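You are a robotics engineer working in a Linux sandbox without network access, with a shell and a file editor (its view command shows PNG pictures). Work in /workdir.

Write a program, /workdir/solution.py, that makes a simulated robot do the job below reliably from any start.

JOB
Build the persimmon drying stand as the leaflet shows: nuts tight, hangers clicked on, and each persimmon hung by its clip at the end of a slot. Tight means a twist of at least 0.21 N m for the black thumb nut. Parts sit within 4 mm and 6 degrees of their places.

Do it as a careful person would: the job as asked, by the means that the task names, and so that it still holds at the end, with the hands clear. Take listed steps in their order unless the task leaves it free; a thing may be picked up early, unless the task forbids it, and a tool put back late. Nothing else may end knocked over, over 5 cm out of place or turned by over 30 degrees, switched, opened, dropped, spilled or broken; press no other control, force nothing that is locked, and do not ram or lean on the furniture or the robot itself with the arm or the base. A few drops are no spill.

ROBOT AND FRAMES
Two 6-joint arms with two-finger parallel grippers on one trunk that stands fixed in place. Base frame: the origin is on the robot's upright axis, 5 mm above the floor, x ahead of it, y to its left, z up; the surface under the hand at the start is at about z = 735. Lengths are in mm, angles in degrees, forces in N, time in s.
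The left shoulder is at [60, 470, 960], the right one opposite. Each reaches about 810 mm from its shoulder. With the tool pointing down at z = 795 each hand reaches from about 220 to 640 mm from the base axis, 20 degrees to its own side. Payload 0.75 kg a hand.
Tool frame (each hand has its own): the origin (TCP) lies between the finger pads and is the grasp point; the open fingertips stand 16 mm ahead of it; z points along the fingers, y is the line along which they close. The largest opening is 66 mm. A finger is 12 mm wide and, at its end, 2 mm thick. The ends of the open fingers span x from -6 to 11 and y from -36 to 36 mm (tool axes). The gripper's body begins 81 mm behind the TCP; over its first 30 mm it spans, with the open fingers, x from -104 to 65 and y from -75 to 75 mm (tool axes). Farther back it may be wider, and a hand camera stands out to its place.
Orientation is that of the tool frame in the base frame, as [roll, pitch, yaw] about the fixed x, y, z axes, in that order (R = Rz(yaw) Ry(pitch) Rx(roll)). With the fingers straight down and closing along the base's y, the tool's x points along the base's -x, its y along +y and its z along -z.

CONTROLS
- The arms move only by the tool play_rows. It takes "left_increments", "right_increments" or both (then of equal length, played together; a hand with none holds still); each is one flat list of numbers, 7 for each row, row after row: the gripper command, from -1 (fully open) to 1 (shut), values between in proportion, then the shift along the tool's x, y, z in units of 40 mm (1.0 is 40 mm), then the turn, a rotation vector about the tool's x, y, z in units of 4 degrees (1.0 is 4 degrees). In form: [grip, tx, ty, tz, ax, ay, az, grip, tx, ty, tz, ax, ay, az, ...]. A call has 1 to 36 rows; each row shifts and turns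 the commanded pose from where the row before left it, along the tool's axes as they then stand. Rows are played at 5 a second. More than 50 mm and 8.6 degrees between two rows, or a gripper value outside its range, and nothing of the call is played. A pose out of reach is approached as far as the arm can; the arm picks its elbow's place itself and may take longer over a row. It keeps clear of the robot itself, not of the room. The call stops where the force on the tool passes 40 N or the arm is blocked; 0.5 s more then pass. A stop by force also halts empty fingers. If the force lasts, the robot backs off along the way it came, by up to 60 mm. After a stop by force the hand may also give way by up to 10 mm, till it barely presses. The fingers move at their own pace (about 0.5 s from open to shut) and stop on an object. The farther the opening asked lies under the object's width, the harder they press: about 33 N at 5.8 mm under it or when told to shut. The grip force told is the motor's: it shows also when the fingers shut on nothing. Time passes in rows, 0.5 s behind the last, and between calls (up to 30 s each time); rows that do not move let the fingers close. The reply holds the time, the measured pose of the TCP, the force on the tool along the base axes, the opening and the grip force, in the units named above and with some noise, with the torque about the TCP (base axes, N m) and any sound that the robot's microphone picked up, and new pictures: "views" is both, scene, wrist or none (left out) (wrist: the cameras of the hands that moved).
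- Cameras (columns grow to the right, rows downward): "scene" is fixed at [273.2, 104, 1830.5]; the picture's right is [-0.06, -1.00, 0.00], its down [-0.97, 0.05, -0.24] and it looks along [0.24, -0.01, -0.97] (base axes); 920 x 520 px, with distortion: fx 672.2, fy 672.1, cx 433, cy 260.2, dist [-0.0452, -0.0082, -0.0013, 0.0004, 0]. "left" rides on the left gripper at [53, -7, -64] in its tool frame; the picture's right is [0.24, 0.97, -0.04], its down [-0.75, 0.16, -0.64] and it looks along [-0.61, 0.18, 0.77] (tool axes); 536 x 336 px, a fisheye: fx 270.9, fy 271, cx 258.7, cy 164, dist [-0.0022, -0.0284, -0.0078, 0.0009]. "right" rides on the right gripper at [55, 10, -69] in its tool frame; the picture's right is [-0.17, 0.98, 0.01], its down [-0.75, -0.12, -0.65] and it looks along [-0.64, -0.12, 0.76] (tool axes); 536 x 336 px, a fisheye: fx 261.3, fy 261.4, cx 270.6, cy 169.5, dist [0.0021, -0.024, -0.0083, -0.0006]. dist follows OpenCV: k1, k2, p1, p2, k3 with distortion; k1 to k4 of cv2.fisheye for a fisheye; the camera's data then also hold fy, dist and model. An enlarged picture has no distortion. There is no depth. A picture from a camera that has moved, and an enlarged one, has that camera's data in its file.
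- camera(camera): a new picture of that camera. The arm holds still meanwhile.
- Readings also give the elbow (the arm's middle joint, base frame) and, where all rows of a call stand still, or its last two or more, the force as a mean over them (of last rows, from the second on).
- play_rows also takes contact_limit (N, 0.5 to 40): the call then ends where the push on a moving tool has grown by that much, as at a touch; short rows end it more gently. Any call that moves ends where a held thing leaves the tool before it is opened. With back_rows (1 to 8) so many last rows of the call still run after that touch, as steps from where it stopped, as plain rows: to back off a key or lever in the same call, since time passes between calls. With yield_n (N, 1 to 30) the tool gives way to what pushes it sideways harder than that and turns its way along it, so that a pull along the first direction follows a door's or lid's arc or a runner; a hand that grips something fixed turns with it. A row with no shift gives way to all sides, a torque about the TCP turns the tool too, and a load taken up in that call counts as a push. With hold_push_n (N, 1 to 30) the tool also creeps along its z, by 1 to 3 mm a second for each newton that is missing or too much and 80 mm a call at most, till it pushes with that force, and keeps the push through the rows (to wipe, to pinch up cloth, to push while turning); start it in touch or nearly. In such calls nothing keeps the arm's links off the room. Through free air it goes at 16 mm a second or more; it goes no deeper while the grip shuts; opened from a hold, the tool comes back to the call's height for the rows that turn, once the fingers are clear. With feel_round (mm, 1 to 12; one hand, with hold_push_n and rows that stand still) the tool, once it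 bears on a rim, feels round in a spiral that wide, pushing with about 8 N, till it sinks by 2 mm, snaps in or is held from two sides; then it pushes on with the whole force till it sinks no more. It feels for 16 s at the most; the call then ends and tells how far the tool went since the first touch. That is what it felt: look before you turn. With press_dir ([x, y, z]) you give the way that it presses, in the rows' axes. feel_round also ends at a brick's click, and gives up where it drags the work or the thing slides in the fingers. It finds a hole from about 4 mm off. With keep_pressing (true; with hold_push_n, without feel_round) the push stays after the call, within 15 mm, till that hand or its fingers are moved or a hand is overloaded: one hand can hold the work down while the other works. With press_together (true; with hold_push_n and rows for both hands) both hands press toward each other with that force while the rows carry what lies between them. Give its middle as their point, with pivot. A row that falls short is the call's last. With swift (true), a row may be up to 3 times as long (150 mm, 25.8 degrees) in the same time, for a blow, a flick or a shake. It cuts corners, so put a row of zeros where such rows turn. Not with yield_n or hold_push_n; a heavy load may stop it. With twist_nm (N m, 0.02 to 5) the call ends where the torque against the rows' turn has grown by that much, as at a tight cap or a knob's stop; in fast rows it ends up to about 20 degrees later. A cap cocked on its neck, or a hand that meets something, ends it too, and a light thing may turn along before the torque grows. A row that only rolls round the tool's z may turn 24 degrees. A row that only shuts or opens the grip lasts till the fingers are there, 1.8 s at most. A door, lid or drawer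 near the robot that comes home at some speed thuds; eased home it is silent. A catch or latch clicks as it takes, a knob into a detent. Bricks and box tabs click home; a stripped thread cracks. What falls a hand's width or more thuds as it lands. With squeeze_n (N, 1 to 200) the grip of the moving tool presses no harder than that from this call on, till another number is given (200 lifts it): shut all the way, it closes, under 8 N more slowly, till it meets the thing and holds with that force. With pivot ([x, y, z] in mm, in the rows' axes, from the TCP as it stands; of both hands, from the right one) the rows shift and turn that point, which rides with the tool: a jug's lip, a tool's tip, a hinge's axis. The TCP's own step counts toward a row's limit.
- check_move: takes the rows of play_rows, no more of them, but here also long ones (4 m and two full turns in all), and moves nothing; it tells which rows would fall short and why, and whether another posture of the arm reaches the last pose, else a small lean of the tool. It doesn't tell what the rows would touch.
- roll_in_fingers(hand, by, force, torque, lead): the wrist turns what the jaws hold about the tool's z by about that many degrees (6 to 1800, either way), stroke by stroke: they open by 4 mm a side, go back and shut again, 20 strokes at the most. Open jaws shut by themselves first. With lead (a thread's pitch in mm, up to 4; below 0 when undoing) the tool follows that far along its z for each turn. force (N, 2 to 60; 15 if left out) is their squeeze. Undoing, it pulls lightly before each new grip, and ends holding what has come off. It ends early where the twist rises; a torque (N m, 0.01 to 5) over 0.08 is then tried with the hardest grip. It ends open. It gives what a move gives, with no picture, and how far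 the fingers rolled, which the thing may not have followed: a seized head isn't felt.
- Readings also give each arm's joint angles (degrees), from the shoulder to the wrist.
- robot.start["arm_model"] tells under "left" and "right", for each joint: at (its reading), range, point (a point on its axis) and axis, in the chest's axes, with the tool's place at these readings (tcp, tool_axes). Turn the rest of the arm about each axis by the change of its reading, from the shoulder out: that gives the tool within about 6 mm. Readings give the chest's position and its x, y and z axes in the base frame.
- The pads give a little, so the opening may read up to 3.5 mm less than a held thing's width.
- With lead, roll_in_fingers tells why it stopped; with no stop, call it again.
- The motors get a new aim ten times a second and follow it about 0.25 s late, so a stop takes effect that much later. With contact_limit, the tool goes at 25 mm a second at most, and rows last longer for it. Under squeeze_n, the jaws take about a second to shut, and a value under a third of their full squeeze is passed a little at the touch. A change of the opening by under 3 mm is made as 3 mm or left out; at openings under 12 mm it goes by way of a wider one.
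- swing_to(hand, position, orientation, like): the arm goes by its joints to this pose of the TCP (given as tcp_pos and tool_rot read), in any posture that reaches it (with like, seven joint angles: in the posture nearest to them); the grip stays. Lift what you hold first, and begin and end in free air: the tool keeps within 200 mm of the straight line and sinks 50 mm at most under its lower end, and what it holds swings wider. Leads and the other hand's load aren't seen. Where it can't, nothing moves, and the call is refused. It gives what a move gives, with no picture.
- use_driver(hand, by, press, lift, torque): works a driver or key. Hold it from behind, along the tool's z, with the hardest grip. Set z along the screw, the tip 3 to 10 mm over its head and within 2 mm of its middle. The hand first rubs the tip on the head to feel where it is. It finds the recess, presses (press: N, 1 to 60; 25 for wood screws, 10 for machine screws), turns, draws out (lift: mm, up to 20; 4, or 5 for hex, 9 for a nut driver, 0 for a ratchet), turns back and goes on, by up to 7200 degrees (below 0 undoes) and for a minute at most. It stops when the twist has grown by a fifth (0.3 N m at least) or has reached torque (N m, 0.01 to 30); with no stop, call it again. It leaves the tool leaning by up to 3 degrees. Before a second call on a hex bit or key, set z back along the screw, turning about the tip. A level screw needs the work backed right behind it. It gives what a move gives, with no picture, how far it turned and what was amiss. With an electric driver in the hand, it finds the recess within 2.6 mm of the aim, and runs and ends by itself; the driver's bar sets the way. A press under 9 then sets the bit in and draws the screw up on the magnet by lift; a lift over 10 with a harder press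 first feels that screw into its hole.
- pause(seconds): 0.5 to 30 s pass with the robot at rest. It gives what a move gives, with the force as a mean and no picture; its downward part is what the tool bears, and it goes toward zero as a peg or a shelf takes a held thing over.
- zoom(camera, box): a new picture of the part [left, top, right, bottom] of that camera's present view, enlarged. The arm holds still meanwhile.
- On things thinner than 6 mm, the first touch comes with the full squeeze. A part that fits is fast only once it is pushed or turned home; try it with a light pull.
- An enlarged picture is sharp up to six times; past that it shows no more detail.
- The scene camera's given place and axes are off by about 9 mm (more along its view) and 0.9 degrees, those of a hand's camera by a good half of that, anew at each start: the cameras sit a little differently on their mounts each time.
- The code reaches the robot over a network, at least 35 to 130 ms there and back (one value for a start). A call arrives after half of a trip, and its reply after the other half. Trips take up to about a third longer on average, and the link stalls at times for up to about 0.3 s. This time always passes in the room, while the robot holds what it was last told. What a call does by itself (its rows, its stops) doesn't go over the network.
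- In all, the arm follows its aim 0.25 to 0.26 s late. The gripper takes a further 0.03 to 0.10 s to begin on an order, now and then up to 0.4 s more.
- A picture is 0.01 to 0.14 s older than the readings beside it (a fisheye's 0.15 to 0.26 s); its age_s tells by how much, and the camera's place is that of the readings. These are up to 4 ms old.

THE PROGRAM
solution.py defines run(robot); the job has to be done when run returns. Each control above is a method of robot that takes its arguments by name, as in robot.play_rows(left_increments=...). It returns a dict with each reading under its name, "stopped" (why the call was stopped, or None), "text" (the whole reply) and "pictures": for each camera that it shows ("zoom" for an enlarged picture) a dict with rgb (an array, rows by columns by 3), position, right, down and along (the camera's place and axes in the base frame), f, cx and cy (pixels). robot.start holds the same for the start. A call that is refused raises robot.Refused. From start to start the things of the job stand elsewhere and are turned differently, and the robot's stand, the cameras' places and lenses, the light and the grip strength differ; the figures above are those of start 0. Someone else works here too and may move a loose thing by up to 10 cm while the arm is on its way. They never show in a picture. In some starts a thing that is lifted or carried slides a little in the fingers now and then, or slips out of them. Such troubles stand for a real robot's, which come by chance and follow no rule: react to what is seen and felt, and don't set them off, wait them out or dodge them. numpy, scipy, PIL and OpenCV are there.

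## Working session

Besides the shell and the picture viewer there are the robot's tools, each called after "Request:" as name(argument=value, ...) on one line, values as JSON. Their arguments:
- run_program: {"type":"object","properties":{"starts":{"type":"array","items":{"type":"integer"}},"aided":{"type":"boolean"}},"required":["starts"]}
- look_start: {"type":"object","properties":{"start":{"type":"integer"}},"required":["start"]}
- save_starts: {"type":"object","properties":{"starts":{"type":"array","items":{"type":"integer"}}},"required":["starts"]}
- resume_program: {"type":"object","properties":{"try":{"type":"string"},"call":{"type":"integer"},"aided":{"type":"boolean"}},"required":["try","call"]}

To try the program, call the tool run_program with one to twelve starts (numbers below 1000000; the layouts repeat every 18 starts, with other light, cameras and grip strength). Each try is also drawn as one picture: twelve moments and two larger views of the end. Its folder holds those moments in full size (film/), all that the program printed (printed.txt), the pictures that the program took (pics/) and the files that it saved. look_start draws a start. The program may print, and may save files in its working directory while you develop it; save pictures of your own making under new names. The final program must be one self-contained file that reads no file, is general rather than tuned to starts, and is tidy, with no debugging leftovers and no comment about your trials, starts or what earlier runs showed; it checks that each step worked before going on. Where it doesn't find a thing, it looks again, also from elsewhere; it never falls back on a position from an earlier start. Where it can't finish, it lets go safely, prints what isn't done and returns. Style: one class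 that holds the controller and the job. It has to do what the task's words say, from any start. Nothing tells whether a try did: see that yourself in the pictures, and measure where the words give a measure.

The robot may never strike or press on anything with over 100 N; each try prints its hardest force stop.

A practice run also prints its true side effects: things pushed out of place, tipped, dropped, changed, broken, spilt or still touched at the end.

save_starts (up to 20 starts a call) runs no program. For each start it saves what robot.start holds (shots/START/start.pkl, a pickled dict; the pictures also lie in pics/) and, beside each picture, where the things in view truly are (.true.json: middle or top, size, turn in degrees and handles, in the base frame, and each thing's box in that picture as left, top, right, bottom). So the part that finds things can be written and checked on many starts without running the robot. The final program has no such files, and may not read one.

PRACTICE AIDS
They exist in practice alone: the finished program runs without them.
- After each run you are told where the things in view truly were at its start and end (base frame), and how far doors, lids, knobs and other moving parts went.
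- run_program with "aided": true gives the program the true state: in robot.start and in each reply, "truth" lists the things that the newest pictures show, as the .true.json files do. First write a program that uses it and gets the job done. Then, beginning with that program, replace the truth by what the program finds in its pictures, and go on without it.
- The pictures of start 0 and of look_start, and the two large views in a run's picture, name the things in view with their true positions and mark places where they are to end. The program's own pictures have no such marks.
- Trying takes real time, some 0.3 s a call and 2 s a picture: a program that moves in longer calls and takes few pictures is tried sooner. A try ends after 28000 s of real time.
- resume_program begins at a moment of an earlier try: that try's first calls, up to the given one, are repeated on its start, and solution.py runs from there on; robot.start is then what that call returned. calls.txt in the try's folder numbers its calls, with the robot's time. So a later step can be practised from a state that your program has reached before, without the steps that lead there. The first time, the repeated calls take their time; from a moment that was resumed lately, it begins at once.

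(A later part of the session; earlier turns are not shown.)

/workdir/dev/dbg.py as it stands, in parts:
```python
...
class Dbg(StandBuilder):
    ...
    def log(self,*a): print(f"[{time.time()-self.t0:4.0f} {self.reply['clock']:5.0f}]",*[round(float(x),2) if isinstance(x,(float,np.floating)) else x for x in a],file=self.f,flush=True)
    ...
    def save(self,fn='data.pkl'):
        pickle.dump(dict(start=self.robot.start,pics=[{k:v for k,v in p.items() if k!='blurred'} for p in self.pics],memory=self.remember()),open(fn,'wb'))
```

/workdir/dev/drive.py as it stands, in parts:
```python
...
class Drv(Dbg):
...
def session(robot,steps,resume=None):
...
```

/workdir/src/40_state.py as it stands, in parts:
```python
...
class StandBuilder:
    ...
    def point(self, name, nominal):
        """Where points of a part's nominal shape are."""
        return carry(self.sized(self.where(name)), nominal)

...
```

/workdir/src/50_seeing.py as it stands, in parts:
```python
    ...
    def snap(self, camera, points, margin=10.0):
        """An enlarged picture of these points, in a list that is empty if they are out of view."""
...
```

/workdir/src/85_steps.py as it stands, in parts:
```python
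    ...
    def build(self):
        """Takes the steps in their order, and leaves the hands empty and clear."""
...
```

```bash
cd /workdir; cat src/10_geo.py | head -230; cat src/20_shapes.py | head -150
```

```text
"""Builds the persimmon drying stand: posts, beam, thumb nuts, hangers and persimmons.

One Kalman filter holds the places of all parts and cameras and the errors of the joint readings. It is fed by
fitting the parts' edges to the pictures. Lengths are in mm, angles in degrees, forces in N.
"""
from contextlib import suppress
from functools import lru_cache
from itertools import permutations, product

import cv2
import numpy as np
from scipy.spatial import ConvexHull, KDTree
from scipy.spatial.transform import Rotation

RAD = np.pi / 180
X, Y, UP = np.eye(3)


# ---------------------------------------------------------------------------------------------------- poses

def unit(v):
    v = np.asarray(v, float)
    return v / np.maximum(np.linalg.norm(v, axis=-1, keepdims=True), 1e-12)


def turn(vector):
    """Rotation matrix of a rotation vector."""
    return cv2.Rodrigues(RAD * np.asarray(vector, float))[0]


def turn_of(matrix):
    """Rotation vector of a rotation or a pose."""
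    return Rotation.from_matrix(matrix[:3, :3]).as_rotvec(degrees=True)


def pose(position=(0, 0, 0), rotation=None):
    out = np.eye(4)
    out[:3, 3] = position
    if rotation is not None:
        out[:3, :3] = rotation
    return out


def flat_pose(x, y, z, yaw=0.0):
    return pose((x, y, z), turn(yaw * UP))


def inverse(T):
    return pose(-T[:3, :3].T @ T[:3, 3], T[:3, :3].T)


def carry(T, points):
    return np.asarray(points, float) @ T[:3, :3].T + T[:3, 3]


def shifted(T, shift):
    return pose(shift) @ T


def heading_of(v):
    return np.degrees(np.arctan2(v[1], v[0]))


def yaw_of(T):
    return heading_of(T[:, 0])


def tilt_of(T):
    return np.degrees(np.arccos(np.clip(T[2, 2], -1, 1)))


def wrap(angle, period=360.0):
    return (angle + period / 2) % period - period / 2


def gap(A, B):
    """Distance and angle between two poses."""
    cosine = ((A[:3, :3] * B[:3, :3]).sum() - 1) / 2
    return np.linalg.norm(A[:3, 3] - B[:3, 3]), np.degrees(np.arccos(np.clip(cosine, -1, 1)))


def blend(A, B, t):
    return pose(A[:3, 3] + t * (B[:3, 3] - A[:3, 3]), A[:3, :3] @ turn(t * turn_of(A[:3, :3].T @ B[:3, :3])))


def tool_axes(heading, lean=0.0, bank=0.0):
    """Fingers down and closing across the heading, their tips leaning out along it and banked to its left."""
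    return turn(heading * UP) @ turn(bank * X) @ turn((180 - lean) * Y)


def ramp(value, low, high):
    return np.minimum(np.maximum((value - low) / (high - low), 0), 1)


# ----------------------------------------------------------------------------------------------------- arms

SIDE = {'left': 1, 'right': -1}
OTHER = {'left': 'right', 'right': 'left'}
SHOULDER = {hand: np.array([60.0, 470.0 * side, 960.0]) for hand, side in SIDE.items()}
LINKS = np.array([[0, 0, 0], [59.7, 0, 300], [300, 0, 0], [0, 0, 0], [199.8, 0, 0], [0, 0, 0]])
AXES = np.array([UP, Y, Y, X, Y, X])
ZERO = np.array([0, 0, 90.0, 0, 0, 0])
FLANGE = turn(90 * Y)
LIMITS = np.array([[-150, -60, 24, -95, 7, -168], [150, 68.7, 150, 95, 120, 168]])
STOPS = np.array([[-170, -100, 8, -170, 5, -174], [170, 69.4, 170, 170, 125, 174]])
# How far the command runs ahead of a joint that turns backward or forward against its friction.
SLACK = np.array([[-0.12, -2.7, -0.7, -0.1, -0.2, -0.1], [0.12, -0.25, -0.1, 0.1, 0.2, 0.1]])
STIR = np.array([0.03, 0.15, 0.08, 0.1, 0.1, 0.15])  # the least turn that is worth asking of each joint
REVERSAL = np.array([0.8, 0.9, 0.7, 0.8, 0.8, 0.8])  # the share of the slack that a small step back takes up
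STIFFNESS = np.array([2.9, 4.6, 4.0, 1.5, 2.0, 0.5])  # N m per degree


def chain(hand, q):
    """Tool pose, and each joint's point and axis, at these joint angles."""
    R, p, points, axes = np.eye(3), SHOULDER[hand], [], []
    for angle, axis, link in zip(q - ZERO, AXES, LINKS):
        points.append(p)
        axes.append(R @ axis)
        R = R @ turn(axis * angle)
        p = p + R @ link
    return pose(p, R @ FLANGE), np.array(points), np.array(axes)


def forward(hand, q):
    return chain(hand, q)[0]


def backward(hand, T):
    """Joint angles for tool poses, elbow up and wrist bent down; the arm is stretched toward a pose out of reach."""
    w = T[..., :3, 3] - LINKS[4, 0] * T[..., :3, 2] - SHOULDER[hand]
    upper, fore, d = np.linalg.norm(LINKS[1]), LINKS[2, 0], np.linalg.norm(w, axis=-1)
    crook = np.arctan2(LINKS[1, 0], LINKS[1, 2])
    q1 = np.arctan2(w[..., 1], w[..., 0])
    q2 = np.arccos(w[..., 2] / d) - np.arccos(np.minimum((upper**2 + d * d - fore**2) / (2 * upper * d), 1)) - crook
    q3 = np.arccos(np.clip((d * d - upper**2 - fore**2) / (2 * upper * fore), -1, 1)) + crook
    along = np.stack([np.cos(q1) * np.sin(q2 + q3), np.sin(q1) * np.sin(q2 + q3), np.cos(q2 + q3)], -1)
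    across = np.stack([-np.sin(q1), np.cos(q1), 0 * q1], -1)
    W = np.stack([along, across, np.cross(along, across)], -2) @ T[..., :3, :3] @ FLANGE.T
    return np.degrees(np.stack([q1, q2, q3, np.arctan2(W[..., 1, 0], -W[..., 2, 0]),
                                np.arccos(np.clip(W[..., 0, 0], -1, 1)), np.arctan2(W[..., 0, 1], W[..., 0, 2])], -1))


def levelled(hand, q, up):
    """A posture near by, with the wrist in the same place, in which this direction of the tool points up."""
    T = forward(hand, q)
    axis = np.cross(up, T[2, :3])
    R = turn(np.degrees(np.arctan2(np.linalg.norm(axis), up @ T[2, :3])) * unit(axis))
    return np.clip(backward(hand, T @ pose(LINKS[4, 0] * (R[:, 2] - UP), R)), *STOPS)


def strain(q):
    """How awkward postures are; endless beyond the joints' limits."""
    room = np.minimum(q - LIMITS[0], LIMITS[1] - q)
    return np.where(room > 0, np.exp(-np.abs(room) / [10, 6, 18, 15, 17, 8]), np.inf).sum(-1)


def jacobian(hand, q, point):
    """Shift of a point that rides with the tool, and the tool's turn, for a degree of each joint."""
    _, points, axes = chain(hand, q)
    return np.vstack([RAD * np.cross(axes, point - points).T, axes.T])


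def burden(hand, q):
    """The shoulder's sag and friction grow with the arm's reach."""
    return np.array([1, np.linalg.norm((carry(forward(hand, q), -100 * UP) - SHOULDER[hand])[:2]) / 500, 1, 1, 1, 1])


def give(hand, q, force):
    """How far the command has to lie beyond the joints for the tool to press with a force."""
    return jacobian(hand, q, forward(hand, q)[:3, 3])[:3].T @ force / (1000 * RAD * STIFFNESS)


def read_pose(reply, hand):
    rotation = Rotation.from_euler('xyz', reply[hand + '_tool_rot'], degrees=True)
    return pose(reply[hand + '_tcp_pos'], rotation.as_matrix())


# --------------------------------------------------------------------------------------------------- shapes

AIR, PALE, BROWN, ORANGE, GREEN, BLACK, HOLE, WHITE, STEEL, FINGER, HIDDEN = range(11)


def solid(corners, material):
    """A convex body: its corners, face planes, and edges with the normals of their two faces."""
    corners = np.asarray(corners, float)
    hull = ConvexHull(corners)
    planes, edges, normals = hull.equations, [], []
    for i, neighbours in enumerate(hull.neighbors):
        for k, j in enumerate(neighbours):
            if i < j and planes[i, :3] @ planes[j, :3] < 0.9995:
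                edges.append(np.delete(hull.simplices[i], k))
                normals.append(planes[[i, j], :3])
    middle = (corners.min(0) + corners.max(0)) / 2
    return dict(corners=corners, triangles=corners[hull.simplices], planes=np.unique(planes.round(5), axis=0),
                edges=np.array(edges), normals=np.array(normals), material=material, middle=middle,
                radius=np.linalg.norm(corners - middle, axis=1).max())


def box(length, width, low, high, material, x=0.0, y=0.0):
    return solid(list(product((x - length / 2, x + length / 2), (y - width / 2, y + width / 2), (low, high))), material)


def lathe(rings, sides, material, x=0.0):
    """A body through regular polygons, given as (height, radius)."""
    angles = (np.arange(sides) + 0.5) * 2 * np.pi / sides
    return solid([(x + r * np.cos(a), r * np.sin(a), z) for z, r in rings for a in angles], material)


def skin(solids, spacing):
    """Points all over some bodies."""
    points = []
    for a, b, c in np.concatenate([s['triangles'] for s in solids]):
        n = int(max(np.linalg.norm([b - a, c - a, c - b], axis=1)) / spacing) + 1
        points += [a + (i * (b - a) + j * (c - a)) / n for i in range(n + 1) for j in range(n + 1 - i)]
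    points = np.array(points)
    thinned = points[np.unique(np.round(points / spacing), axis=0, return_index=True)[1]]
    return np.concatenate([thinned] + [s['corners'] for s in solids])


# The kit at its nominal size; the filter finds the common scale.
SPAN, PITCH = 135.0, 72.0
SOLE_TOP, THROAT, TENON, POST_TOP, STUD = 26.0, 24.9, 21.3, 104.0, 31.2
BEAM_TOP, NOTCH_FLOOR, NOTCH = 22.0, 17.0, 30.0
PLATE_LOW, PLATE_TOP, SLOT_END, HANGER_END = 15.1, 19.1, 46.5, 72.4
STEM, PERCH, HEAD_LOW, HEAD_TOP = 2.5, 64.2, 66.0, 76.0
LANDS = [-155] + [k * PITCH + s * NOTCH / 2 for k in (-1, 0, 1) for s in (-1, 1)] + [155]
PRONG = [(SLOT_END, 3.1, PLATE_TOP), (62.5, 3.1, PLATE_TOP), (HANGER_END, 7.1, PLATE_LOW + 1),
         (HANGER_END, 14, PLATE_LOW + 1), (62.5, 14, PLATE_TOP), (SLOT_END, 14, PLATE_TOP)]
LEG = [(17.9, 0), (17.9, PLATE_LOW), (14.4, PLATE_LOW), (14.4, 3), (16.5, 0)]
STUD_TOP, STAND_TOP = POST_TOP + STUD, SOLE_TOP + POST_TOP + BEAM_TOP
SHAPES = {
    'sole': [box(330, 160, 0, THROAT, BROWN), box(247.2, 22.8, THROAT, SOLE_TOP, BROWN)]
    + [box(330, 68.6, THROAT, SOLE_TOP, BROWN, 0, s * 45.7) for s in (-1, 1)]
    + [box(18.6, 22.8, THROAT, SOLE_TOP, BROWN, s * 155.7) for s in (-1, 1)]
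    + [box(20.7, 20.7, THROAT - 1, THROAT + 0.001, HOLE, s * SPAN) for s in (-1, 1)],
    'block': [box(120, 70, 0, 26, BROWN)],
    'post': [box(26, 26, 0, POST_TOP, PALE), lathe([(-TENON, 11.6), (1.8 - TENON, 14.1), (0, 14.1)], 4, PALE),
             lathe([(POST_TOP, 3.7), (STUD_TOP - 3, 3.9), (STUD_TOP, 1.8)], 16, STEEL)],
    'beam': [box(310, 28, 0, NOTCH_FLOOR, PALE)]
    + [box(b - a, 28, NOTCH_FLOOR, BEAM_TOP, PALE, (a + b) / 2) for a, b in zip(LANDS[::2], LANDS[1::2])]
    + [lathe([(BEAM_TOP - 1, 4.6), (BEAM_TOP + 0.001, 4.6)], 16, HOLE, s * SPAN) for s in (-1, 1)],
    'nut': [lathe([(4, 15.05), (16, 15.05)], 10, BLACK), lathe([(15, 4.4), (16.001, 4.4)], 16, HOLE),
            lathe([(0, 9), (4, 9)], 16, STEEL)],
    'hanger': [box(2 * SLOT_END, 28, PLATE_LOW, PLATE_TOP, GREEN), box(26.2, 16.2, PLATE_TOP, 32.2, GREEN)]
    + [solid([(s * x, y, z) for x, z in LEG for y in (-14, 14)], GREEN) for s in (-1, 1)]
    + [solid([(s * x, t * y, z) for x, y, top in PRONG for z in (PLATE_LOW, top)], GREEN)
       for s, t in product((-1, 1), repeat=2)],
    'persimmon': [lathe([(0, 11.6), (6.3, 22.8), (17.6, 27.3), (31, 27.5), (43.8, 23.1), (49.5, 10)], 28, ORANGE),
                  lathe([(45, 21), (48, 21), (51, 4)], 8, HIDDEN),
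                  lathe([(50, STEM), (HEAD_LOW, STEM)], 12, WHITE),
                  lathe([(HEAD_LOW, 7.42), (HEAD_TOP - 1, 7.42), (HEAD_TOP + 0.3, 6.2)], 20, WHITE)],
}

TIP = 16.0
# Cross-sections of a finger in the tool's frame: z, and the ranges of x and of y outward from half the opening.
SECTIONS = [(TIP, (-1.5, 8.5), (-0.1, 1.5)), (-18, (-14.3, 15), (3.4, 16.7)), (-33, (-21, 35), (5, 25)),
            (-46, (-21, 35), (6, 26)), (-85, (-18, 22), (8, 28))]
FINGERS = {s: [solid([(x, s * y, z) for z, xs, ys in sections for x in xs for y in ys], material)
               for sections, material in ((SECTIONS[:2], FINGER), (SECTIONS[1:], HIDDEN))] for s in (-1, 1)}
PALM = [box(64, 150, -115, -81, HIDDEN), box(70, 80, -215, -115, HIDDEN), box(76, 54, -155, -79, HIDDEN, -72)]
BRACKET = [box(38, 52, -100, -60, HIDDEN, 50)]
PLINTH = ([box(376, 1400, 600, 841, HIDDEN)], np.eye(4))
BACKDROP = ([box(400, 1400, 600, 1050, HIDDEN, 980)], np.eye(4))  # where the leaflet stands
LIMB = [box(1, 1, 0, 1, HIDDEN)]
FINGER_SKIN = {s: skin(finger, 6) for s, finger in FINGERS.items()}
PALM_SKIN = skin(PALM + BRACKET, 14)
HAND_CORNERS = np.concatenate([s['corners'] for s in PALM + BRACKET + FINGERS[1]])
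SKINS = {kind: skin(solids, 8) for kind, solids in SHAPES.items()}


def hull_of(opening):
    """Points all over a hand."""
    return np.concatenate([PALM_SKIN, *(points + s * opening / 2 * Y for s, points in FINGER_SKIN.items())])


def distance(bodies, points, far=60.0):
    """How near the points come to (solids, placement) pairs; below zero if one is inside."""
    least = far
    for solids, T in bodies:
        inner, scale = carry(np.linalg.inv(T), points), np.linalg.norm(T[:3, 0])
        for s in solids:
            near = inner[((inner - s['middle'])**2).sum(1) < (s['radius'] + max(least, 0))**2]
            if len(near):
                least = min(least, scale * (near @ s['planes'][:, :3].T + s['planes'][:, 3]).max(1).min())
    return least


def cast(bodies, rays):
    """First hit of each ray from the origin on (solids, placement) pairs: range, normal and material."""
    reach, normal, material = np.full(len(rays), 1e6), np.zeros((len(rays), 3)), np.zeros(len(rays), int)
    for solids, T in bodies:
        back = np.linalg.inv(T)
        eye, ways = back[:3, 3], rays @ back[:3, :3].T
        square = (ways * ways).sum(1)
        for s in solids:
            to = s['middle'] - eye
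            near = np.flatnonzero(to @ to - (ways @ to)**2 / square < s['radius']**2)
            if not len(near):
                continue
            slope = ways[near] @ s['planes'][:, :3].T
            slope[np.abs(slope) < 1e-9] = 1e-9
            t = -(s['planes'][:, :3] @ eye + s['planes'][:, 3]) / slope
            enter = np.where(slope < 0, t, -1e9)
            face, first = enter.argmax(1), enter.max(1)
            hit = (first < np.where(slope > 0, t, 1e9).min(1)) & (first > 0) & (first < reach[near])
            reach[near[hit]], material[near[hit]] = first[hit], s['material']
            normal[near[hit]] = unit(s['planes'][face[hit], :3] @ T[:3, :3].T)
    return reach, normal, material
```

```bash
cd /workdir; cat dev/drive.py; grep -n "haul\|tow" runs/051_start254/log.txt | head -20
```

```text
"""Runs steps with checkpoints, for resume_program."""
from dbg import *
import traceback
class Proxy:
    def __init__(s,robot,n=0): s._r=robot; s.n=n; s.start=robot.start; s.Refused=robot.Refused; s.B=None
    def __getattr__(s,k):
        f=getattr(s._r,k)
        def g(**a):
            s.n+=1; r=f(**a)
            if r.get('truth') and k in('zoom','camera'): s.B.truth=r['truth']
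            return r
        return g
def rr(v,n=1): return '['+' '.join(f'{x:.{n}f}' for x in np.ravel(v))+']'
class Drv(Dbg):
    trace=False; clicked=False; limit=3300; stop_after=None; fumbles=0; max_troubles=8
    def guard(s):
        if time.time()-s.t0>s.limit: raise TimeoutError('watchdog')
    def plan(s,name,*a,**k):
        s.guard(); t=time.time(); r=super().plan(name,*a,**k)
        if time.time()-t>15: s.log('plan',name,bool(r),time.time()-t)
        return r
    def fit(s,*a,**k): s.guard(); return super().fit(*a,**k)
    def find_load(s,hand):
        n=s.load(hand); b=s.local[n]; q=s.quiet; s.quiet=1; r=super().find_load(hand); s.quiet=q; s.log('LOAD',n,r,rr(turn_of(s.local[n]@inverse(b))),'tilt',tilt_of(s.where(n)),*[rr(e) for _,e in s.compare([n])]); return r
    def ck(s,tag):
        pickle.dump({k:v for k,v in s.__dict__.items() if k not in('robot','f','pics','t0')}|dict(n=s.robot.n),open(f'ck_{tag}.pkl','wb')); s.log('CK',tag,s.robot.n)
    def look(s,names,cameras,*a,**k):
        s.keep=True; s.pics=[]; before=s.remember(); r=super().look(names,cameras,*a,**k)
        if s.pics: pickle.dump((before,names,[{k:v for k,v in p.items() if k!='blurred'} for p in s.pics]),open(f"lk_{s.pics[0]['id']:03d}.pkl",'wb'))
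        if s.quiet<2 or len(r)<len(names): s.log('look',*[f"{n} d{rr((s.local[n]-before[1][n])[:3,3])}{gap(s.local[n],before[1][n])[1]:.1f}"+''.join(' e'+rr(e) for _,e in s.compare([n])) for n in r])
        return r
    def play(s,aims,**k):
        super().play(aims,**k)
        for h in aims: open('lags.txt','a').write(' '.join(map(str,[SIDE[h],*s.joints[h].round(2),*(s.aim[h]-s.joints[h]).round(2),*s.reply[h+'_force'],*s.reply[h+'_wrist_torque']]))+'\n')
        if s.trace:
            for h in aims: s.log('   ',h[0],rr(carry(s.where(h),(3,0,TIP))),'lag',rr(s.aim[h]-s.joints[h],2),'F',rr(s.reply[h+'_force'],0),'o',s.opening(h),s.reply.get('sound') or '')
    def settle(s,hand,T,keys=(PAD,),*a,**k):
        n=s.robot.n; m=s.miss(hand,T,keys); super().settle(hand,T,keys,*a,**k); s.log('settle',s.robot.n-n,rr(m),rr(s.miss(hand,T,keys)),gap(T,s.where(hand))[1])
    def creep(s,hand,T,keys,*a,**k):
        n=s.robot.n; super().creep(hand,T,keys,*a,**k); s.log('creep',s.robot.n-n,rr(s.miss(hand,T,keys)),gap(T,s.where(hand))[1])
    def push(s,hand,T,*a,**k):
        n=s.robot.n; t=s.trace; s.trace=s.tracepush; r=super().push(hand,T,*a,**k); s.trace=t; s.log('push',s.robot.n-n,r,rr(s.miss(hand,T,[PAD]))); return r
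    tracepush=False
    def swing(s,hand,stations,*a,**k):
        super().swing(hand,stations,*a,**k); e=s.joints[hand]-stations[-1]
        if np.abs(e).max()>.8: s.log('SWING',hand,rr(e),len(stations))
    def note(s,r):
        super().note(r)
        x={k:v for k,v in r.items() if k not in('text','truth','pictures','clock','stops so far') and not k.startswith(('left','right','chest')) and v}
        if x: s.log('REPLY',x)
    def tow(s):
        try: super().tow()
        finally: s.trace=False
    def lead(s,hand,path):
        if len(path)==40 and s.jaws[hand]>.99 and s.opening(hand)<3 and s.where(hand)[2,3]<790: s.trace=True; s.log('TOW',hand,180-tilt_of(s.where(hand)),'top',s.point('sole',SOLE_TOP*UP)[2])
        return super().lead(hand,path)
    def nut_height(s,*a):
        q=s.quiet; s.quiet=2; h=super().nut_height(*a); s.quiet=q; print(f'h={h:.2f}',end=' ',file=s.f); return h
    def grasp(s,name,hand,grip,width):
        s.log('GRASP',name,hand,'lean',round(180-tilt_of(grip)),'w',width,rr(s.where(name)[:3,3],0)); super().grasp(name,hand,grip,width)
    def attempt(s,action,*a):
        def act():
            try: action(*a)
            except Exception as t:
                if not isinstance(t,TimeoutError):
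                    s.log('TROUBLE',action.__name__,t if isinstance(t,RuntimeError) else traceback.format_exc(limit=-2)); s.ck('trouble%d'%s.robot.n); s.max_troubles-=1
                if s.max_troubles<=0: raise TimeoutError('too many troubles')
                raise
        before=set(s.fitted)
        with __import__('contextlib').redirect_stdout(None): r=super().attempt(act)
        for step in set(s.fitted)-before:
            s.ck('_'.join(map(str,step)))
            if step==s.stop_after: raise TimeoutError('stop')
        return r
    def survey(s):
        s.keep=True; s.pics=[]; q=s.quiet; s.quiet=1; super().survey(); s.quiet=q; s.save('survey.pkl'); s.pics=[]
        E=s.compare(); m=np.median([e for _,e in E if e is not None] or [np.zeros(5)],0)
        s.log('SURVEY',len(s.known()),round(s.scale,3),rr(m),*[n+(rr(e-m) if e is not None else ' MISSING') for n,e in E if e is None or np.abs(e-m).max()>3.5])
    def confirm(s,step,name):
        P=s.nearest(name,s.place(*step)); s.log('CONFIRM',step,rr(carry(s.where(name),KEYS[step[0]][0])-carry(P,KEYS[step[0]][0])),rr(turn_of(inverse(P)@s.where(name)))); super().confirm(step,name)
    def find(s,name,overview,hands):
        s.log('FIND',name); super().find(name,overview,hands)
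        s.log('FOUND',name,*((rr(s.where(name)[:3,3]),tilt_of(s.where(name)),*[rr(e) for _,e in s.compare([name])]) if name in s.parent else ['NOT']))
    def search(s,names,pictures,*a,**k):
        if k.get('fallen'): pickle.dump((s.remember(),names,[{k:v for k,v in p.items() if k!='blurred'} for p in pictures],a),open(f"se_{pictures[0]['id']:03d}.pkl",'wb'))
        q=s.quiet; s.quiet=max(q,1); r=super().search(names,pictures,*a,**k); s.quiet=q; return r
    def refresh(s):
        q=s.quiet; s.quiet=max(q,1); super().refresh(); s.quiet=q; s.log('refreshed')
def session(robot,steps,resume=None):
    P=Proxy(robot)
    if resume:
        d=pickle.load(open('/workdir/runs/%s/ck_%s.pkl'%resume,'rb')); P.n=d.pop('n'); B=Drv.__new__(Drv); B.__dict__.update(d)
        B.robot=P; B.f=open('log.txt','w'); B.t0=time.time(); B.pics=[]; B.trace=B.tracepush=False; B.stop_after=None; B.limit=3300; B.max_troubles=8; B.__dict__.setdefault('hues',{c:table_hue(p) for c,p in B.lenses.items()}); B.fitted['survey',]=None
    else: B=Drv(P)
    P.B=B
    try: steps(B)
    except TimeoutError as e: B.log('ENDED',e)
    except Exception: B.log(traceback.format_exc(limit=-3))
    B.log('CPU',round(time.process_time()),'MB',__import__('resource').getrusage(0).ru_maxrss//1024); B.ck('end')
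```

```bash
cd /workdir; n=$(grep -n "TOW" runs/051_start254/log.txt | head -1 | cut -d: -f1); sed -n "$((n-8)),$((n+42))p" runs/051_start254/log.txt | cut -c1-170
```

```text
[ 277   204] SWING left [-0.0 0.9 -0.4 0.3 0.5 -0.0] 4
beam@41l:0.88 [ 278   204] look beam d[-0.5 0.1 0.2]0.4 e[-1.9 4.8 0.8 0.3 0.3]
beam@42l:0.87 [ 283   209] look beam d[0.3 0.1 0.4]1.0 e[-3.2 6.2 0.4 0.7 0.9]
[ 285   212] settle 1 [-1.2 -1.5 -6.5] [-0.3 0.2 -0.6] 0.22
beam@43l,44r,45s:0.90 [ 289   216] look beam d[-0.4 0.1 -0.9]0.7 e[-2.8 5.8 1.0 0.7 0.8]
sole@46l,47r,48s:0.88 [ 317   241] look sole d[0.3 0.3 0.0]0.1 e[-2.4 7.4 0.4 0.9 0.1]
[ 351   257] settle 1 [1.6 -0.9 0.7] [-1.0 -0.0 0.2] 0.23
[ 355   265] settle 3 [0.2 1.9 -2.2] [-0.0 -0.4 -0.3] 0.22
[ 356   268] TOW left 11.5 top 759.07
[ 356   268] TOW right 25.61 top 759.07
[ 357   269]     l [612.6 224.9 745.5] lag [-1.08 -0.02 -0.09 -0.44 0.54 -0.28] F [0 5 7] o 0.0 
[ 357   269]     r [570.1 -28.8 750.6] lag [0.64 -2.12 1.53 0.42 -0.08 0.09] F [13 8 3] o 0.0 
[ 359   270]     l [593.0 217.0 748.5] lag [-1.01 -2.62 0.57 -0.60 0.40 -0.26] F [16 -3 -2] o 0.0 
[ 359   270]     r [552.4 -37.8 752.7] lag [0.69 -1.64 1.25 0.24 0.19 0.14] F [15 11 2] o 0.0 
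[ 361   271]     l [573.2 209.6 751.8] lag [-0.97 -2.23 0.60 -0.75 0.35 0.20] F [10 -1 -0] o 0.0 
[ 361   271]     r [534.6 -45.9 753.4] lag [0.61 -1.30 1.58 0.36 -0.07 0.07] F [14 8 5] o 0.0 
[ 364   273]     l [553.3 202.6 753.3] lag [-1.10 -1.60 0.46 -0.54 0.76 0.64] F [13 -3 1] o 0.0 
[ 364   273]     r [516.5 -53.6 753.5] lag [0.48 -0.74 1.46 0.48 0.28 -0.12] F [13 10 7] o 0.0 
[ 365   274]     l [531.6 196.9 752.2] lag [-1.19 -1.04 0.18 -0.52 1.04 1.14] F [13 -3 6] o 0.0 
[ 365   274]     r [497.9 -61.4 752.8] lag [0.42 -0.34 1.54 0.27 0.35 0.10] F [12 10 7] o 0.0 
[ 367   275]     l [510.8 190.5 750.8] lag [-1.15 -1.02 0.59 -0.82 0.75 0.62] F [12 -2 6] o 0.0 
[ 367   275]     r [480.6 -69.9 752.1] lag [0.49 0.20 1.14 0.34 1.02 0.14] F [15 11 13] o 0.0 
[ 369   277]     l [488.4 185.7 748.2] lag [-1.26 -0.97 0.34 -0.79 0.78 0.46] F [13 -3 4] o 0.0 
[ 369   277]     r [462.5 -77.4 750.7] lag [0.44 0.08 1.20 0.17 1.03 -0.08] F [11 9 7] o 0.0 
[ 371   278]     l [468.8 178.3 746.7] lag [-1.23 -1.55 1.16 -0.98 -0.41 0.76] F [13 -4 0] o 0.0 
[ 371   278]     r [444.6 -86.3 749.4] lag [0.44 -0.07 1.17 0.18 0.88 0.01] F [13 10 9] o 0.0 
[ 373   279]     l [448.1 170.1 746.3] lag [-1.18 -1.61 0.91 -0.86 -0.13 0.60] F [14 -6 2] o 0.0 
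[ 373   279]     r [426.0 -95.8 747.8] lag [0.46 -0.26 1.10 0.10 0.58 0.20] F [11 9 5] o 0.0 
[ 374   281]     l [427.0 162.1 747.5] lag [-1.09 -1.59 0.78 -0.76 -0.32 0.35] F [14 -4 4] o 0.0 
[ 374   281]     r [409.0 -104.2 747.5] lag [0.41 -0.50 1.33 0.26 -0.19 0.17] F [12 10 9] o 0.0 
[ 376   282]     l [406.6 153.7 748.3] lag [-1.00 -1.49 0.65 -0.77 -0.19 0.28] F [10 -5 1] o 0.0 
[ 376   282]     r [392.8 -112.5 747.4] lag [0.55 -0.31 0.85 0.10 0.42 0.16] F [11 10 11] o 0.0 
[ 378   283]     l [386.8 146.2 749.7] lag [-1.10 -1.22 0.40 -0.58 0.02 -0.00] F [11 -5 5] o 0.0 
[ 378   283]     r [377.3 -119.7 747.5] lag [0.61 -0.46 1.06 0.07 0.46 0.39] F [11 10 9] o 0.0 
[ 380   284]     l [367.9 138.6 750.1] lag [-1.05 -1.05 0.38 -1.02 0.24 0.12] F [12 -4 4] o 0.0 
[ 380   284]     r [359.6 -127.5 748.0] lag [0.49 -0.43 1.00 0.14 0.31 0.25] F [11 10 9] o 0.0 
[ 382   286]     l [345.8 130.8 750.2] lag [-1.00 -0.81 0.13 -0.67 0.33 0.07] F [11 -5 6] o 0.0 
[ 382   286]     r [342.0 -135.5 747.4] lag [0.50 -0.61 1.14 -0.11 0.00 0.55] F [11 10 8] o 0.0 
[ 384   287]     l [345.7 130.9 750.1] lag [0.05 -0.01 -0.01 -0.12 -0.01 0.01] F [0 0 5] o 0.0 
[ 384   287]     r [341.9 -135.7 747.5] lag [-0.13 -0.01 0.04 0.35 -0.11 -0.33] F [-2 0 5] o 0.0 
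[ 386   290]     l [344.4 130.3 817.5] lag [0.11 -2.54 -0.90 -0.14 0.59 -0.22] F [-1 0 -6] o 0.0 
[ 387   293]     r [339.7 -136.9 816.7] lag [-0.02 -2.22 -0.89 0.15 0.55 -0.10] F [1 1 -4] o 0.0 
sole@49l,50r,51s:0.81 sole@49l,50r,51s:0.00 beam@49l,50r,51s:0.00 beam@49l,50r,51s:0.00 [ 390   293] look sole d[1.8 1.0 -0.1]0.2 e[-2.3 5.7 0.2 1.0 0.0]
[ 390   293] TROUBLE lay_out the sole or the beam did not follow the fingers
[ 390   293] CK trouble136 136
[ 403   310] FIND beam
[ 446   324] FOUND beam [196.4 7.2 766.5] 169.76 [-44.7 -45.8 -8.1 0.9 158.8]
[ 453   324] refreshed
[ 458   324] GRASP nut 1 right lean 30 w 27.93 [524 -198 734]
nut 1@61r:0.79 nut 1@61r:0.00 [ 471   354] look nut 1 d[0.4 0.2 0.0]0.1 e[0.9 7.5 0.8 0.6 0.0]
[ 472   358] settle 1 [1.5 -3.5 -4.2] [-0.5 -0.3 -0.3] 0.2
```

```bash
cd /workdir; for r in runs/04[4-9]_* runs/05[01]_*; do [ -f $r/log.txt ] || continue; n=$(grep -n "TOW" $r/log.txt | head -1 | cut -d: -f1); [ -z "$n" ] && continue; echo "$(basename $r) $(grep TOW $r/log.txt | head -2 | awk '{printf "%s %s ", $3,$4}') | $(tail -n +$n $r/log.txt | grep -m1 ' look' | cut -c1-200 | sed 's/.*look//; s/ e\[[^]]*\]//g')"; done
```

```text
045_start38 251] TOW 251] TOW  |  sole d[1.4 0.3 -0.1]0.3
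045_start40 TOW left TOW right  |  sole d[2.1 -0.7 -0.1]0.4 beam d[2.7 -8.5 0.2]1.0
045_start41 301] TOW 301] TOW  |  sole d[3.1 1.7 -0.1]0.3 beam d[0.4 -12.2 -0.3]0.3
045_start42 267] TOW 267] TOW  |  sole d[1.1 -0.4 -0.0]0.2 beam d[-10.1 -2.3 -0.1]0.5
045_start44 265] TOW 265] TOW  |  sole d[3.2 0.5 -0.2]0.0 beam d[-6.5 -0.3 0.0]1.5
045_start45 294] TOW 294] TOW  |  sole d[5.2 1.8 -0.2]0.2 beam d[-1.1 -4.8 0.0]0.7 e[2.3 -2.9 -1.0 -0.
050_start209 454] TOW 454] TOW  |  sole d[5.6 -1.7 -0.1]0.2 beam d[7.4 -11.1 0.2]0.9 e[3.0 2.7 -2.3 -0.0
050_start211 268] TOW 268] TOW  |  sole d[2.6 2.0 -0.1]0.2 beam d[-1.5 -11.7 0.2]0.8 e[-3.9 1.6 -3.4 0.3
050_start223 371] TOW 371] TOW  |  sole d[3.7 -1.5 -0.2]0.2 beam d[7.6 -12.9 -0.1]0.7
050_start240 260] TOW 260] TOW  |  sole d[0.6 -0.2 -0.1]0.1 beam d[-9.2 -2.4 0.1]1.0
050_start246 281] TOW 281] TOW  |  sole d[2.0 1.2 -0.1]0.3 beam d[-2.1 -2.7 -0.0]0.6
050_start247 271] TOW 271] TOW  |  sole d[3.6 2.0 -0.1]0.5 beam d[-1.8 -7.1 0.1]0.2
050_start250 314] TOW 314] TOW  |  sole d[3.3 2.3 -0.1]0.2 beam d[0.0 -10.0 0.1]0.2
050_start257 371] TOW 371] TOW  |  sole d[3.3 -0.1 -0.1]0.1 beam d[1.8 -12.7 0.2]0.2
051_start219 287] TOW 287] TOW  |  sole d[3.3 -1.7 -0.1]0.7 beam d[10.0 -4.2 0.1]0.4
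051_start234 355] TOW 355] TOW  |  sole d[5.0 2.4 -0.1]0.1 beam d[-6.8 -8.6 -0.8]0.1
051_start242 287] TOW 287] TOW  |  sole d[2.7 1.2 -0.1]0.2 beam d[-7.1 0.8 -0.1]1.5
051_start243 310] TOW 310] TOW  |  sole d[5.3 4.1 -0.0]0.4 beam d[-2.7 19.5 0.1]0.1 e[4.2 1.8 -0.6 0.5 1.
051_start253 298] TOW 298] TOW  |  sole d[3.9 0.3 -0.1]0.3 beam d[-3.3 -9.6 0.1]2.5
051_start254 268] TOW 268] TOW  |  sole d[1.8 1.0 -0.1]0.2
051_start256 347] TOW 347] TOW  |  sole d[2.6 -1.0 -0.1]0.5 beam d[2.5 -6.6 0.2]0.8 e[-1.0 2.2 -1.4 0.2
051_start32 361] TOW 361] TOW  |  sole d[-2.6 -2.0 -0.1]2.0
```

```bash
cd /workdir; grep "CK" runs/051_start254/log.txt | head -3; sed -n 108,137p runs/051_start254/calls.txt | cut -c1-110; cat dev/dbg.py | head -70
```

```text
[ 229   116] CK survey 56
[ 390   293] CK trouble136 136
[ 495   385] CK sole 176
108 242.0 s zoom
109 256.5 s play_rows
110 257.3 s play_rows
111 259.8 s play_rows
112 262.7 s play_rows
113 263.5 s play_rows
114 264.4 s play_rows
115 265.4 s play_rows
116 267.9 s play_rows
117 268.9 s play_rows
118 270.2 s play_rows
119 271.4 s play_rows
120 272.8 s play_rows
121 274.0 s play_rows
122 275.4 s play_rows
123 276.6 s play_rows
124 277.9 s play_rows
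125 279.2 s play_rows
126 280.6 s play_rows
127 281.9 s play_rows
128 283.1 s play_rows
129 284.4 s play_rows
130 286.0 s play_rows
131 287.1 s play_rows
132 290.1 s play_rows
133 293.2 s play_rows
134 293.4 s zoom
135 293.5 s zoom
136 293.7 s zoom
137 295.2 s swing_to
"""Development wrapper: logging, truth comparison, overlays."""
import os
os.environ['OMP_NUM_THREADS']='1'; os.environ['OPENBLAS_NUM_THREADS']='1'
import glob, pickle, time, types, sys
from PIL import Image
core = types.ModuleType('core'); SRC=''.join(open(f).read() for f in sorted(glob.glob('/workdir/src/*.py')))
import linecache; linecache.cache['core.py']=(len(SRC),None,SRC.splitlines(True),'core.py')
exec(compile(SRC,'core.py','exec'),core.__dict__); sys.modules['core']=core
from core import *
np.set_printoptions(precision=2, suppress=True, linewidth=220)
def truth_things(tr):
    out=[]
    for t in tr or []:
        k=t['name'].split()[-1]
        if k in COUNT: out.append((k,np.array(t['centre']),t['yaw']+(90 if k in('hanger','block') else 0),t['tilt']))
    return out
class Dbg(StandBuilder):
    draw=False; keep=False
    def __init__(self, robot, out='log.txt'):
        self.f=open(out,'w') if out else sys.stdout; self.pics=[]; self.t0=time.time(); self.count=0; self.truth=robot.start.get('truth'); self.quiet=0
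        super().__init__(robot)
    def log(self,*a): print(f"[{time.time()-self.t0:4.0f} {self.reply['clock']:5.0f}]",*[round(float(x),2) if isinstance(x,(float,np.floating)) else x for x in a],file=self.f,flush=True)
    def overlay(self,p,names=None,fn=None,hands=False):
        im=p['rgb'].copy(); view=inverse(self.where(p['camera'],p['joints']))
        for n in names or self.known():
            m=outline(p,SHAPES[kind_of(n)],view@self.sized(self.where(n,p['joints'])),self.scenery(p),most=500,spacing=5)
            for u,v in np.round(m['pixels']).astype(int): im[v,u]=(255,0,255)
        if hands:
            for solids,T in self.scenery(p)[len(self.known()):]:
                for s in solids:
                    for e in s['edges']:
                        P=carry(T,np.linspace(*s['corners'][e],20)); P=P[P[:,2]>5]
                        if len(P)>1: cv2.polylines(im,[np.round(project(p,P)).astype(np.int32)],False,(255,255,0))
        if p['camera']!='scene camera': im=im[::-1,::-1]
        if fn: Image.fromarray(im).save(fn)
        return im
    def compare(self,names=None):
        th=truth_things(self.truth); out=[]
        for n in names or self.parts:
            if n not in self.parent: out.append((n,None)); continue
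            k=kind_of(n); S=SKINS[k]; c=self.point(n,(S.min(0)+S.max(0))/2); T=self.where(n)
            c2=[t for t in th if t[0]==k]
            if not c2: continue
            t=min(c2,key=lambda t:np.linalg.norm(t[1]-c))
            out.append((n,np.r_[c-t[1],wrap(yaw_of(T)-t[2],PERIOD[k]) if k!='persimmon' else 0,tilt_of(T)-t[3]]))
        return out
    def snap(self,*a,**k):
        r=super().snap(*a,**k)
        for p in r:
            p['id']=self.count; self.count+=1
            if self.keep: self.pics.append(p)
        return r
    def fit(self,names,pictures,*a,**k):
        q=super().fit(names,pictures,*a,**k)
        if not self.quiet: print(f"{names[0] if len(names)==1 else len(names)}@{','.join(str(p['id'])+p['camera'][0] for p in pictures) if len(pictures)<5 else 'all'}:{q:.2f}",end=' ',file=self.f)
        return q
    def search(self,names,pictures,*a,**k):
        t=time.time(); r=super().search(names,pictures,*a,**k)
        if not self.quiet: self.log('search',names[0],r,time.time()-t)
        return r
    def save(self,fn='data.pkl'):
        pickle.dump(dict(start=self.robot.start,pics=[{k:v for k,v in p.items() if k!='blurred'} for p in self.pics],memory=self.remember()),open(fn,'wb'))
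```

```bash
cd /workdir; cat > solution.py <<'E'
import sys; sys.path.insert(0,'/workdir/dev')
from drive import *
old=Drv.play
def play(s,aims,**k):
    old(s,aims,**k)
    if s.trace:
        ims=[s.robot.camera(camera=c)['pictures'][c]['rgb'] for c in ('left','right')]
        p=s.snap('scene',s.point('sole',SKINS['sole'])[::20].tolist()+[[250,150,740],[250,-150,740]])[0]['rgb']
        p=cv2.resize(p,(int(p.shape[1]*336/p.shape[0]),336))
        s.kk=getattr(s,'kk',0)+1
        Image.fromarray(np.hstack([ims[0][::-1,::-1],ims[1][::-1,::-1],p])).save(f'haul_{s.kk:02d}.png')
        s.log('BEAM',[(t['centre'],t['yaw'],t['tilt']) for t in s.truth if 'beam' in t['name'] or 'sole' in t['name']])
Drv.play=play
def steps(B): B.max_troubles=1; B.stop_after=('sole',); B.build()
def run(robot): session(robot,steps,('051_start254','survey'))
E
```

```text
(no output)
```

Request:
resume_program(try="051_start254", call=56, aided=true)

```text
start 254: the program ran to its end; ended at 371 s after 173 calls; force stops 0; side effects: none; picture: runs/052_start254/film.png
truly, at the start (base frame, mm): drying stand sole middle [594.0, 92.0, 746.0], turned -101.0 degrees; notched beam middle [395.0, 34.0, 744.0], turned -84.0 degrees; stand post middle [625.0, -180.0, 815.0], turned 98.0 degrees; stand post middle [687.0, -170.0, 815.0], turned 98.0 degrees; peeled persimmon middle [412.0, 307.0, 770.0], turned -105.0 degrees; peeled persimmon middle [486.0, 338.0, 770.0], turned -83.0 degrees; peeled persimmon middle [636.0, 320.0, 770.0], turned -98.0 degrees; peeled persimmon middle [274.0, 381.0, 770.0], turned -64.0 degrees; peeled persimmon middle [433.0, 407.0, 770.0], turned -104.0 degrees; peeled persimmon middle [492.0, 446.0, 770.0], turned -89.0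 degrees; black thumb nut middle [524.0, -205.0, 741.0], turned -96.0 degrees; black thumb nut middle [543.0, -132.0, 741.0], turned -92.0 degrees; green fruit hanger middle [480.0, -374.0, 749.0], turned 9.0 degrees; green fruit hanger middle [572.0, -333.0, 749.0], turned 11.0 degrees; green fruit hanger middle [678.0, -328.0, 749.0], turned -23.0 degrees; post block middle [656.0, -175.0, 746.0], turned -82.0 degrees
truly, at the end (base frame, mm): drying stand sole middle [348.0, -6.0, 746.0], turned -91.0 degrees; notched beam middle [290.0, -6.0, 769.0], turned -91.0 degrees; stand post middle [625.0, -180.0, 815.0], turned 98.0 degrees; stand post middle [687.0, -170.0, 815.0], turned 98.0 degrees; peeled persimmon middle [412.0, 307.0, 770.0], turned -105.0 degrees; peeled persimmon middle [486.0, 338.0, 770.0], turned -83.0 degrees; peeled persimmon middle [636.0, 320.0, 770.0], turned -98.0 degrees; peeled persimmon middle [274.0, 381.0, 770.0], turned -64.0 degrees; peeled persimmon middle [433.0, 407.0, 770.0], turned -104.0 degrees; peeled persimmon middle [492.0, 446.0, 770.0], turned -89.0 degrees; black thumb nut middle [471.0, 47.0, 741.0], turned -143.0 degrees; black thumb nut middle [359.0, -298.0, 741.0], turned 95.0 degrees; green fruit hanger middle [480.0, -374.0, 749.0], turned 9.0 degrees; green fruit hanger middle [572.0, -333.0, 749.0], turned 11.0 degrees; green fruit hanger middle [678.0, -328.0, 749.0], turned -23.0 degrees; post block middle [656.0, -175.0, 746.0], turned -82.0 degrees
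```

```bash
cd /workdir; grep -E "BEAM|TOW|look" runs/052_start254/log.txt | cut -c1-200 | head -30; ls runs/052_start254/haul*| wc -l
```

```text
nut 2@34r:0.90 [   6   141] look nut 2 d[0.3 0.1 0.0]0.2 e[-1.0 6.9 1.0 0.1 0.0]
nut 2@35r:0.80 nut 2@35r:0.00 [  13   153] look nut 2 d[1.4 -0.1 -0.2]0.7 e[-1.5 7.6 0.2 1.1 0.5]
nut 2@36r:0.80 nut 2@36r:0.00 [  21   165] look nut 2 d[0.2 -0.0 -0.4]0.3 e[0.5 5.8 1.1 0.7 0.5]
nut 2@37l,38r,39s:0.79 nut 2@37l,38r,39s:0.00 [  28   172] look nut 2 d[-0.1 -0.0 -1.3]0.2 e[0.5 5.2 1.2 0.9 0.3]
beam@40l:0.92 [  35   187] look beam d[-0.2 -0.2 0.0]0.0 e[-2.0 5.0 0.6 0.4 0.2]
beam@41l:0.88 [  40   196] look beam d[-0.3 0.0 0.3]0.4 e[-2.6 5.0 1.0 0.2 0.2]
beam@42l:0.88 [  45   201] look beam d[0.3 0.1 0.4]1.0 e[-3.4 5.3 0.6 0.9 0.9]
beam@43l,44r,45s:0.90 [  53   210] look beam d[-0.1 -0.2 0.1]0.9 e[-2.9 6.0 0.8 0.7 0.8]
sole@46l,47r,48s:0.88 [  74   234] look sole d[0.0 -0.1 0.0]0.1 e[-2.7 7.1 0.3 0.9 0.0]
[  95   257] TOW left 11.23 top 758.99
[  95   257] TOW right 25.48 top 758.99
[  98   258] BEAM [([592.0, 92.0, 746.0], -100.0, 0), ([533.0, 134.0, 769.0], -101.0, 0)]
[ 103   260] BEAM [([574.0, 85.0, 746.0], -100.0, 0), ([519.0, 128.0, 769.0], -100.0, 0)]
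[ 108   262] BEAM [([559.0, 80.0, 746.0], -99.0, 0), ([506.0, 122.0, 769.0], -99.0, 0)]
[ 113   264] BEAM [([540.0, 74.0, 746.0], -99.0, 0), ([490.0, 115.0, 769.0], -99.0, 0)]
[ 117   266] BEAM [([519.0, 66.0, 746.0], -98.0, 0), ([473.0, 106.0, 769.0], -98.0, 0)]
[ 123   268] BEAM [([498.0, 57.0, 746.0], -97.0, 0), ([456.0, 97.0, 769.0], -98.0, 0)]
[ 128   270] BEAM [([479.0, 49.0, 746.0], -96.0, 0), ([441.0, 88.0, 769.0], -97.0, 0)]
[ 132   272] BEAM [([459.0, 40.0, 746.0], -96.0, 0), ([427.0, 79.0, 769.0], -96.0, 0)]
[ 137   274] BEAM [([441.0, 33.0, 746.0], -95.0, 0), ([412.0, 72.0, 769.0], -95.0, 0)]
[ 141   276] BEAM [([423.0, 26.0, 746.0], -94.0, 0), ([397.0, 65.0, 769.0], -95.0, 0)]
[ 146   278] BEAM [([404.0, 17.0, 746.0], -93.0, 0), ([379.0, 56.0, 769.0], -93.0, 0)]
[ 150   280] BEAM [([384.0, 9.0, 746.0], -92.0, 0), ([360.0, 49.0, 769.0], -90.0, 0)]
[ 155   283] BEAM [([366.0, 1.0, 746.0], -92.0, 0), ([343.0, 43.0, 769.0], -89.0, 0)]
[ 159   285] BEAM [([348.0, -6.0, 746.0], -91.0, 0), ([325.0, 37.0, 769.0], -87.0, 0)]
[ 163   286] BEAM [([348.0, -6.0, 746.0], -91.0, 0), ([325.0, 37.0, 769.0], -87.0, 0)]
[ 169   290] BEAM [([348.0, -6.0, 746.0], -91.0, 0), ([325.0, 37.0, 769.0], -87.0, 0)]
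[ 173   294] BEAM [([348.0, -6.0, 746.0], -91.0, 0), ([325.0, 37.0, 769.0], -87.0, 0)]
sole@66l,67r,68s:0.90 beam@66l,67r,68s:0.91 [ 175   294] look sole d[1.0 0.5 -0.1]0.2 e[-1.7 4.8 0.2 0.9 0.0] beam d[1.3 -14.3 -0.0]3.6 e[-3.0 4.9 0.6 0.4 0.9]
beam@69l:0.92 [ 181   306] look beam d[0.6 0.2 0.1]0.1 e[-3.2 5.5 0.7 0.5 0.8]
17
```

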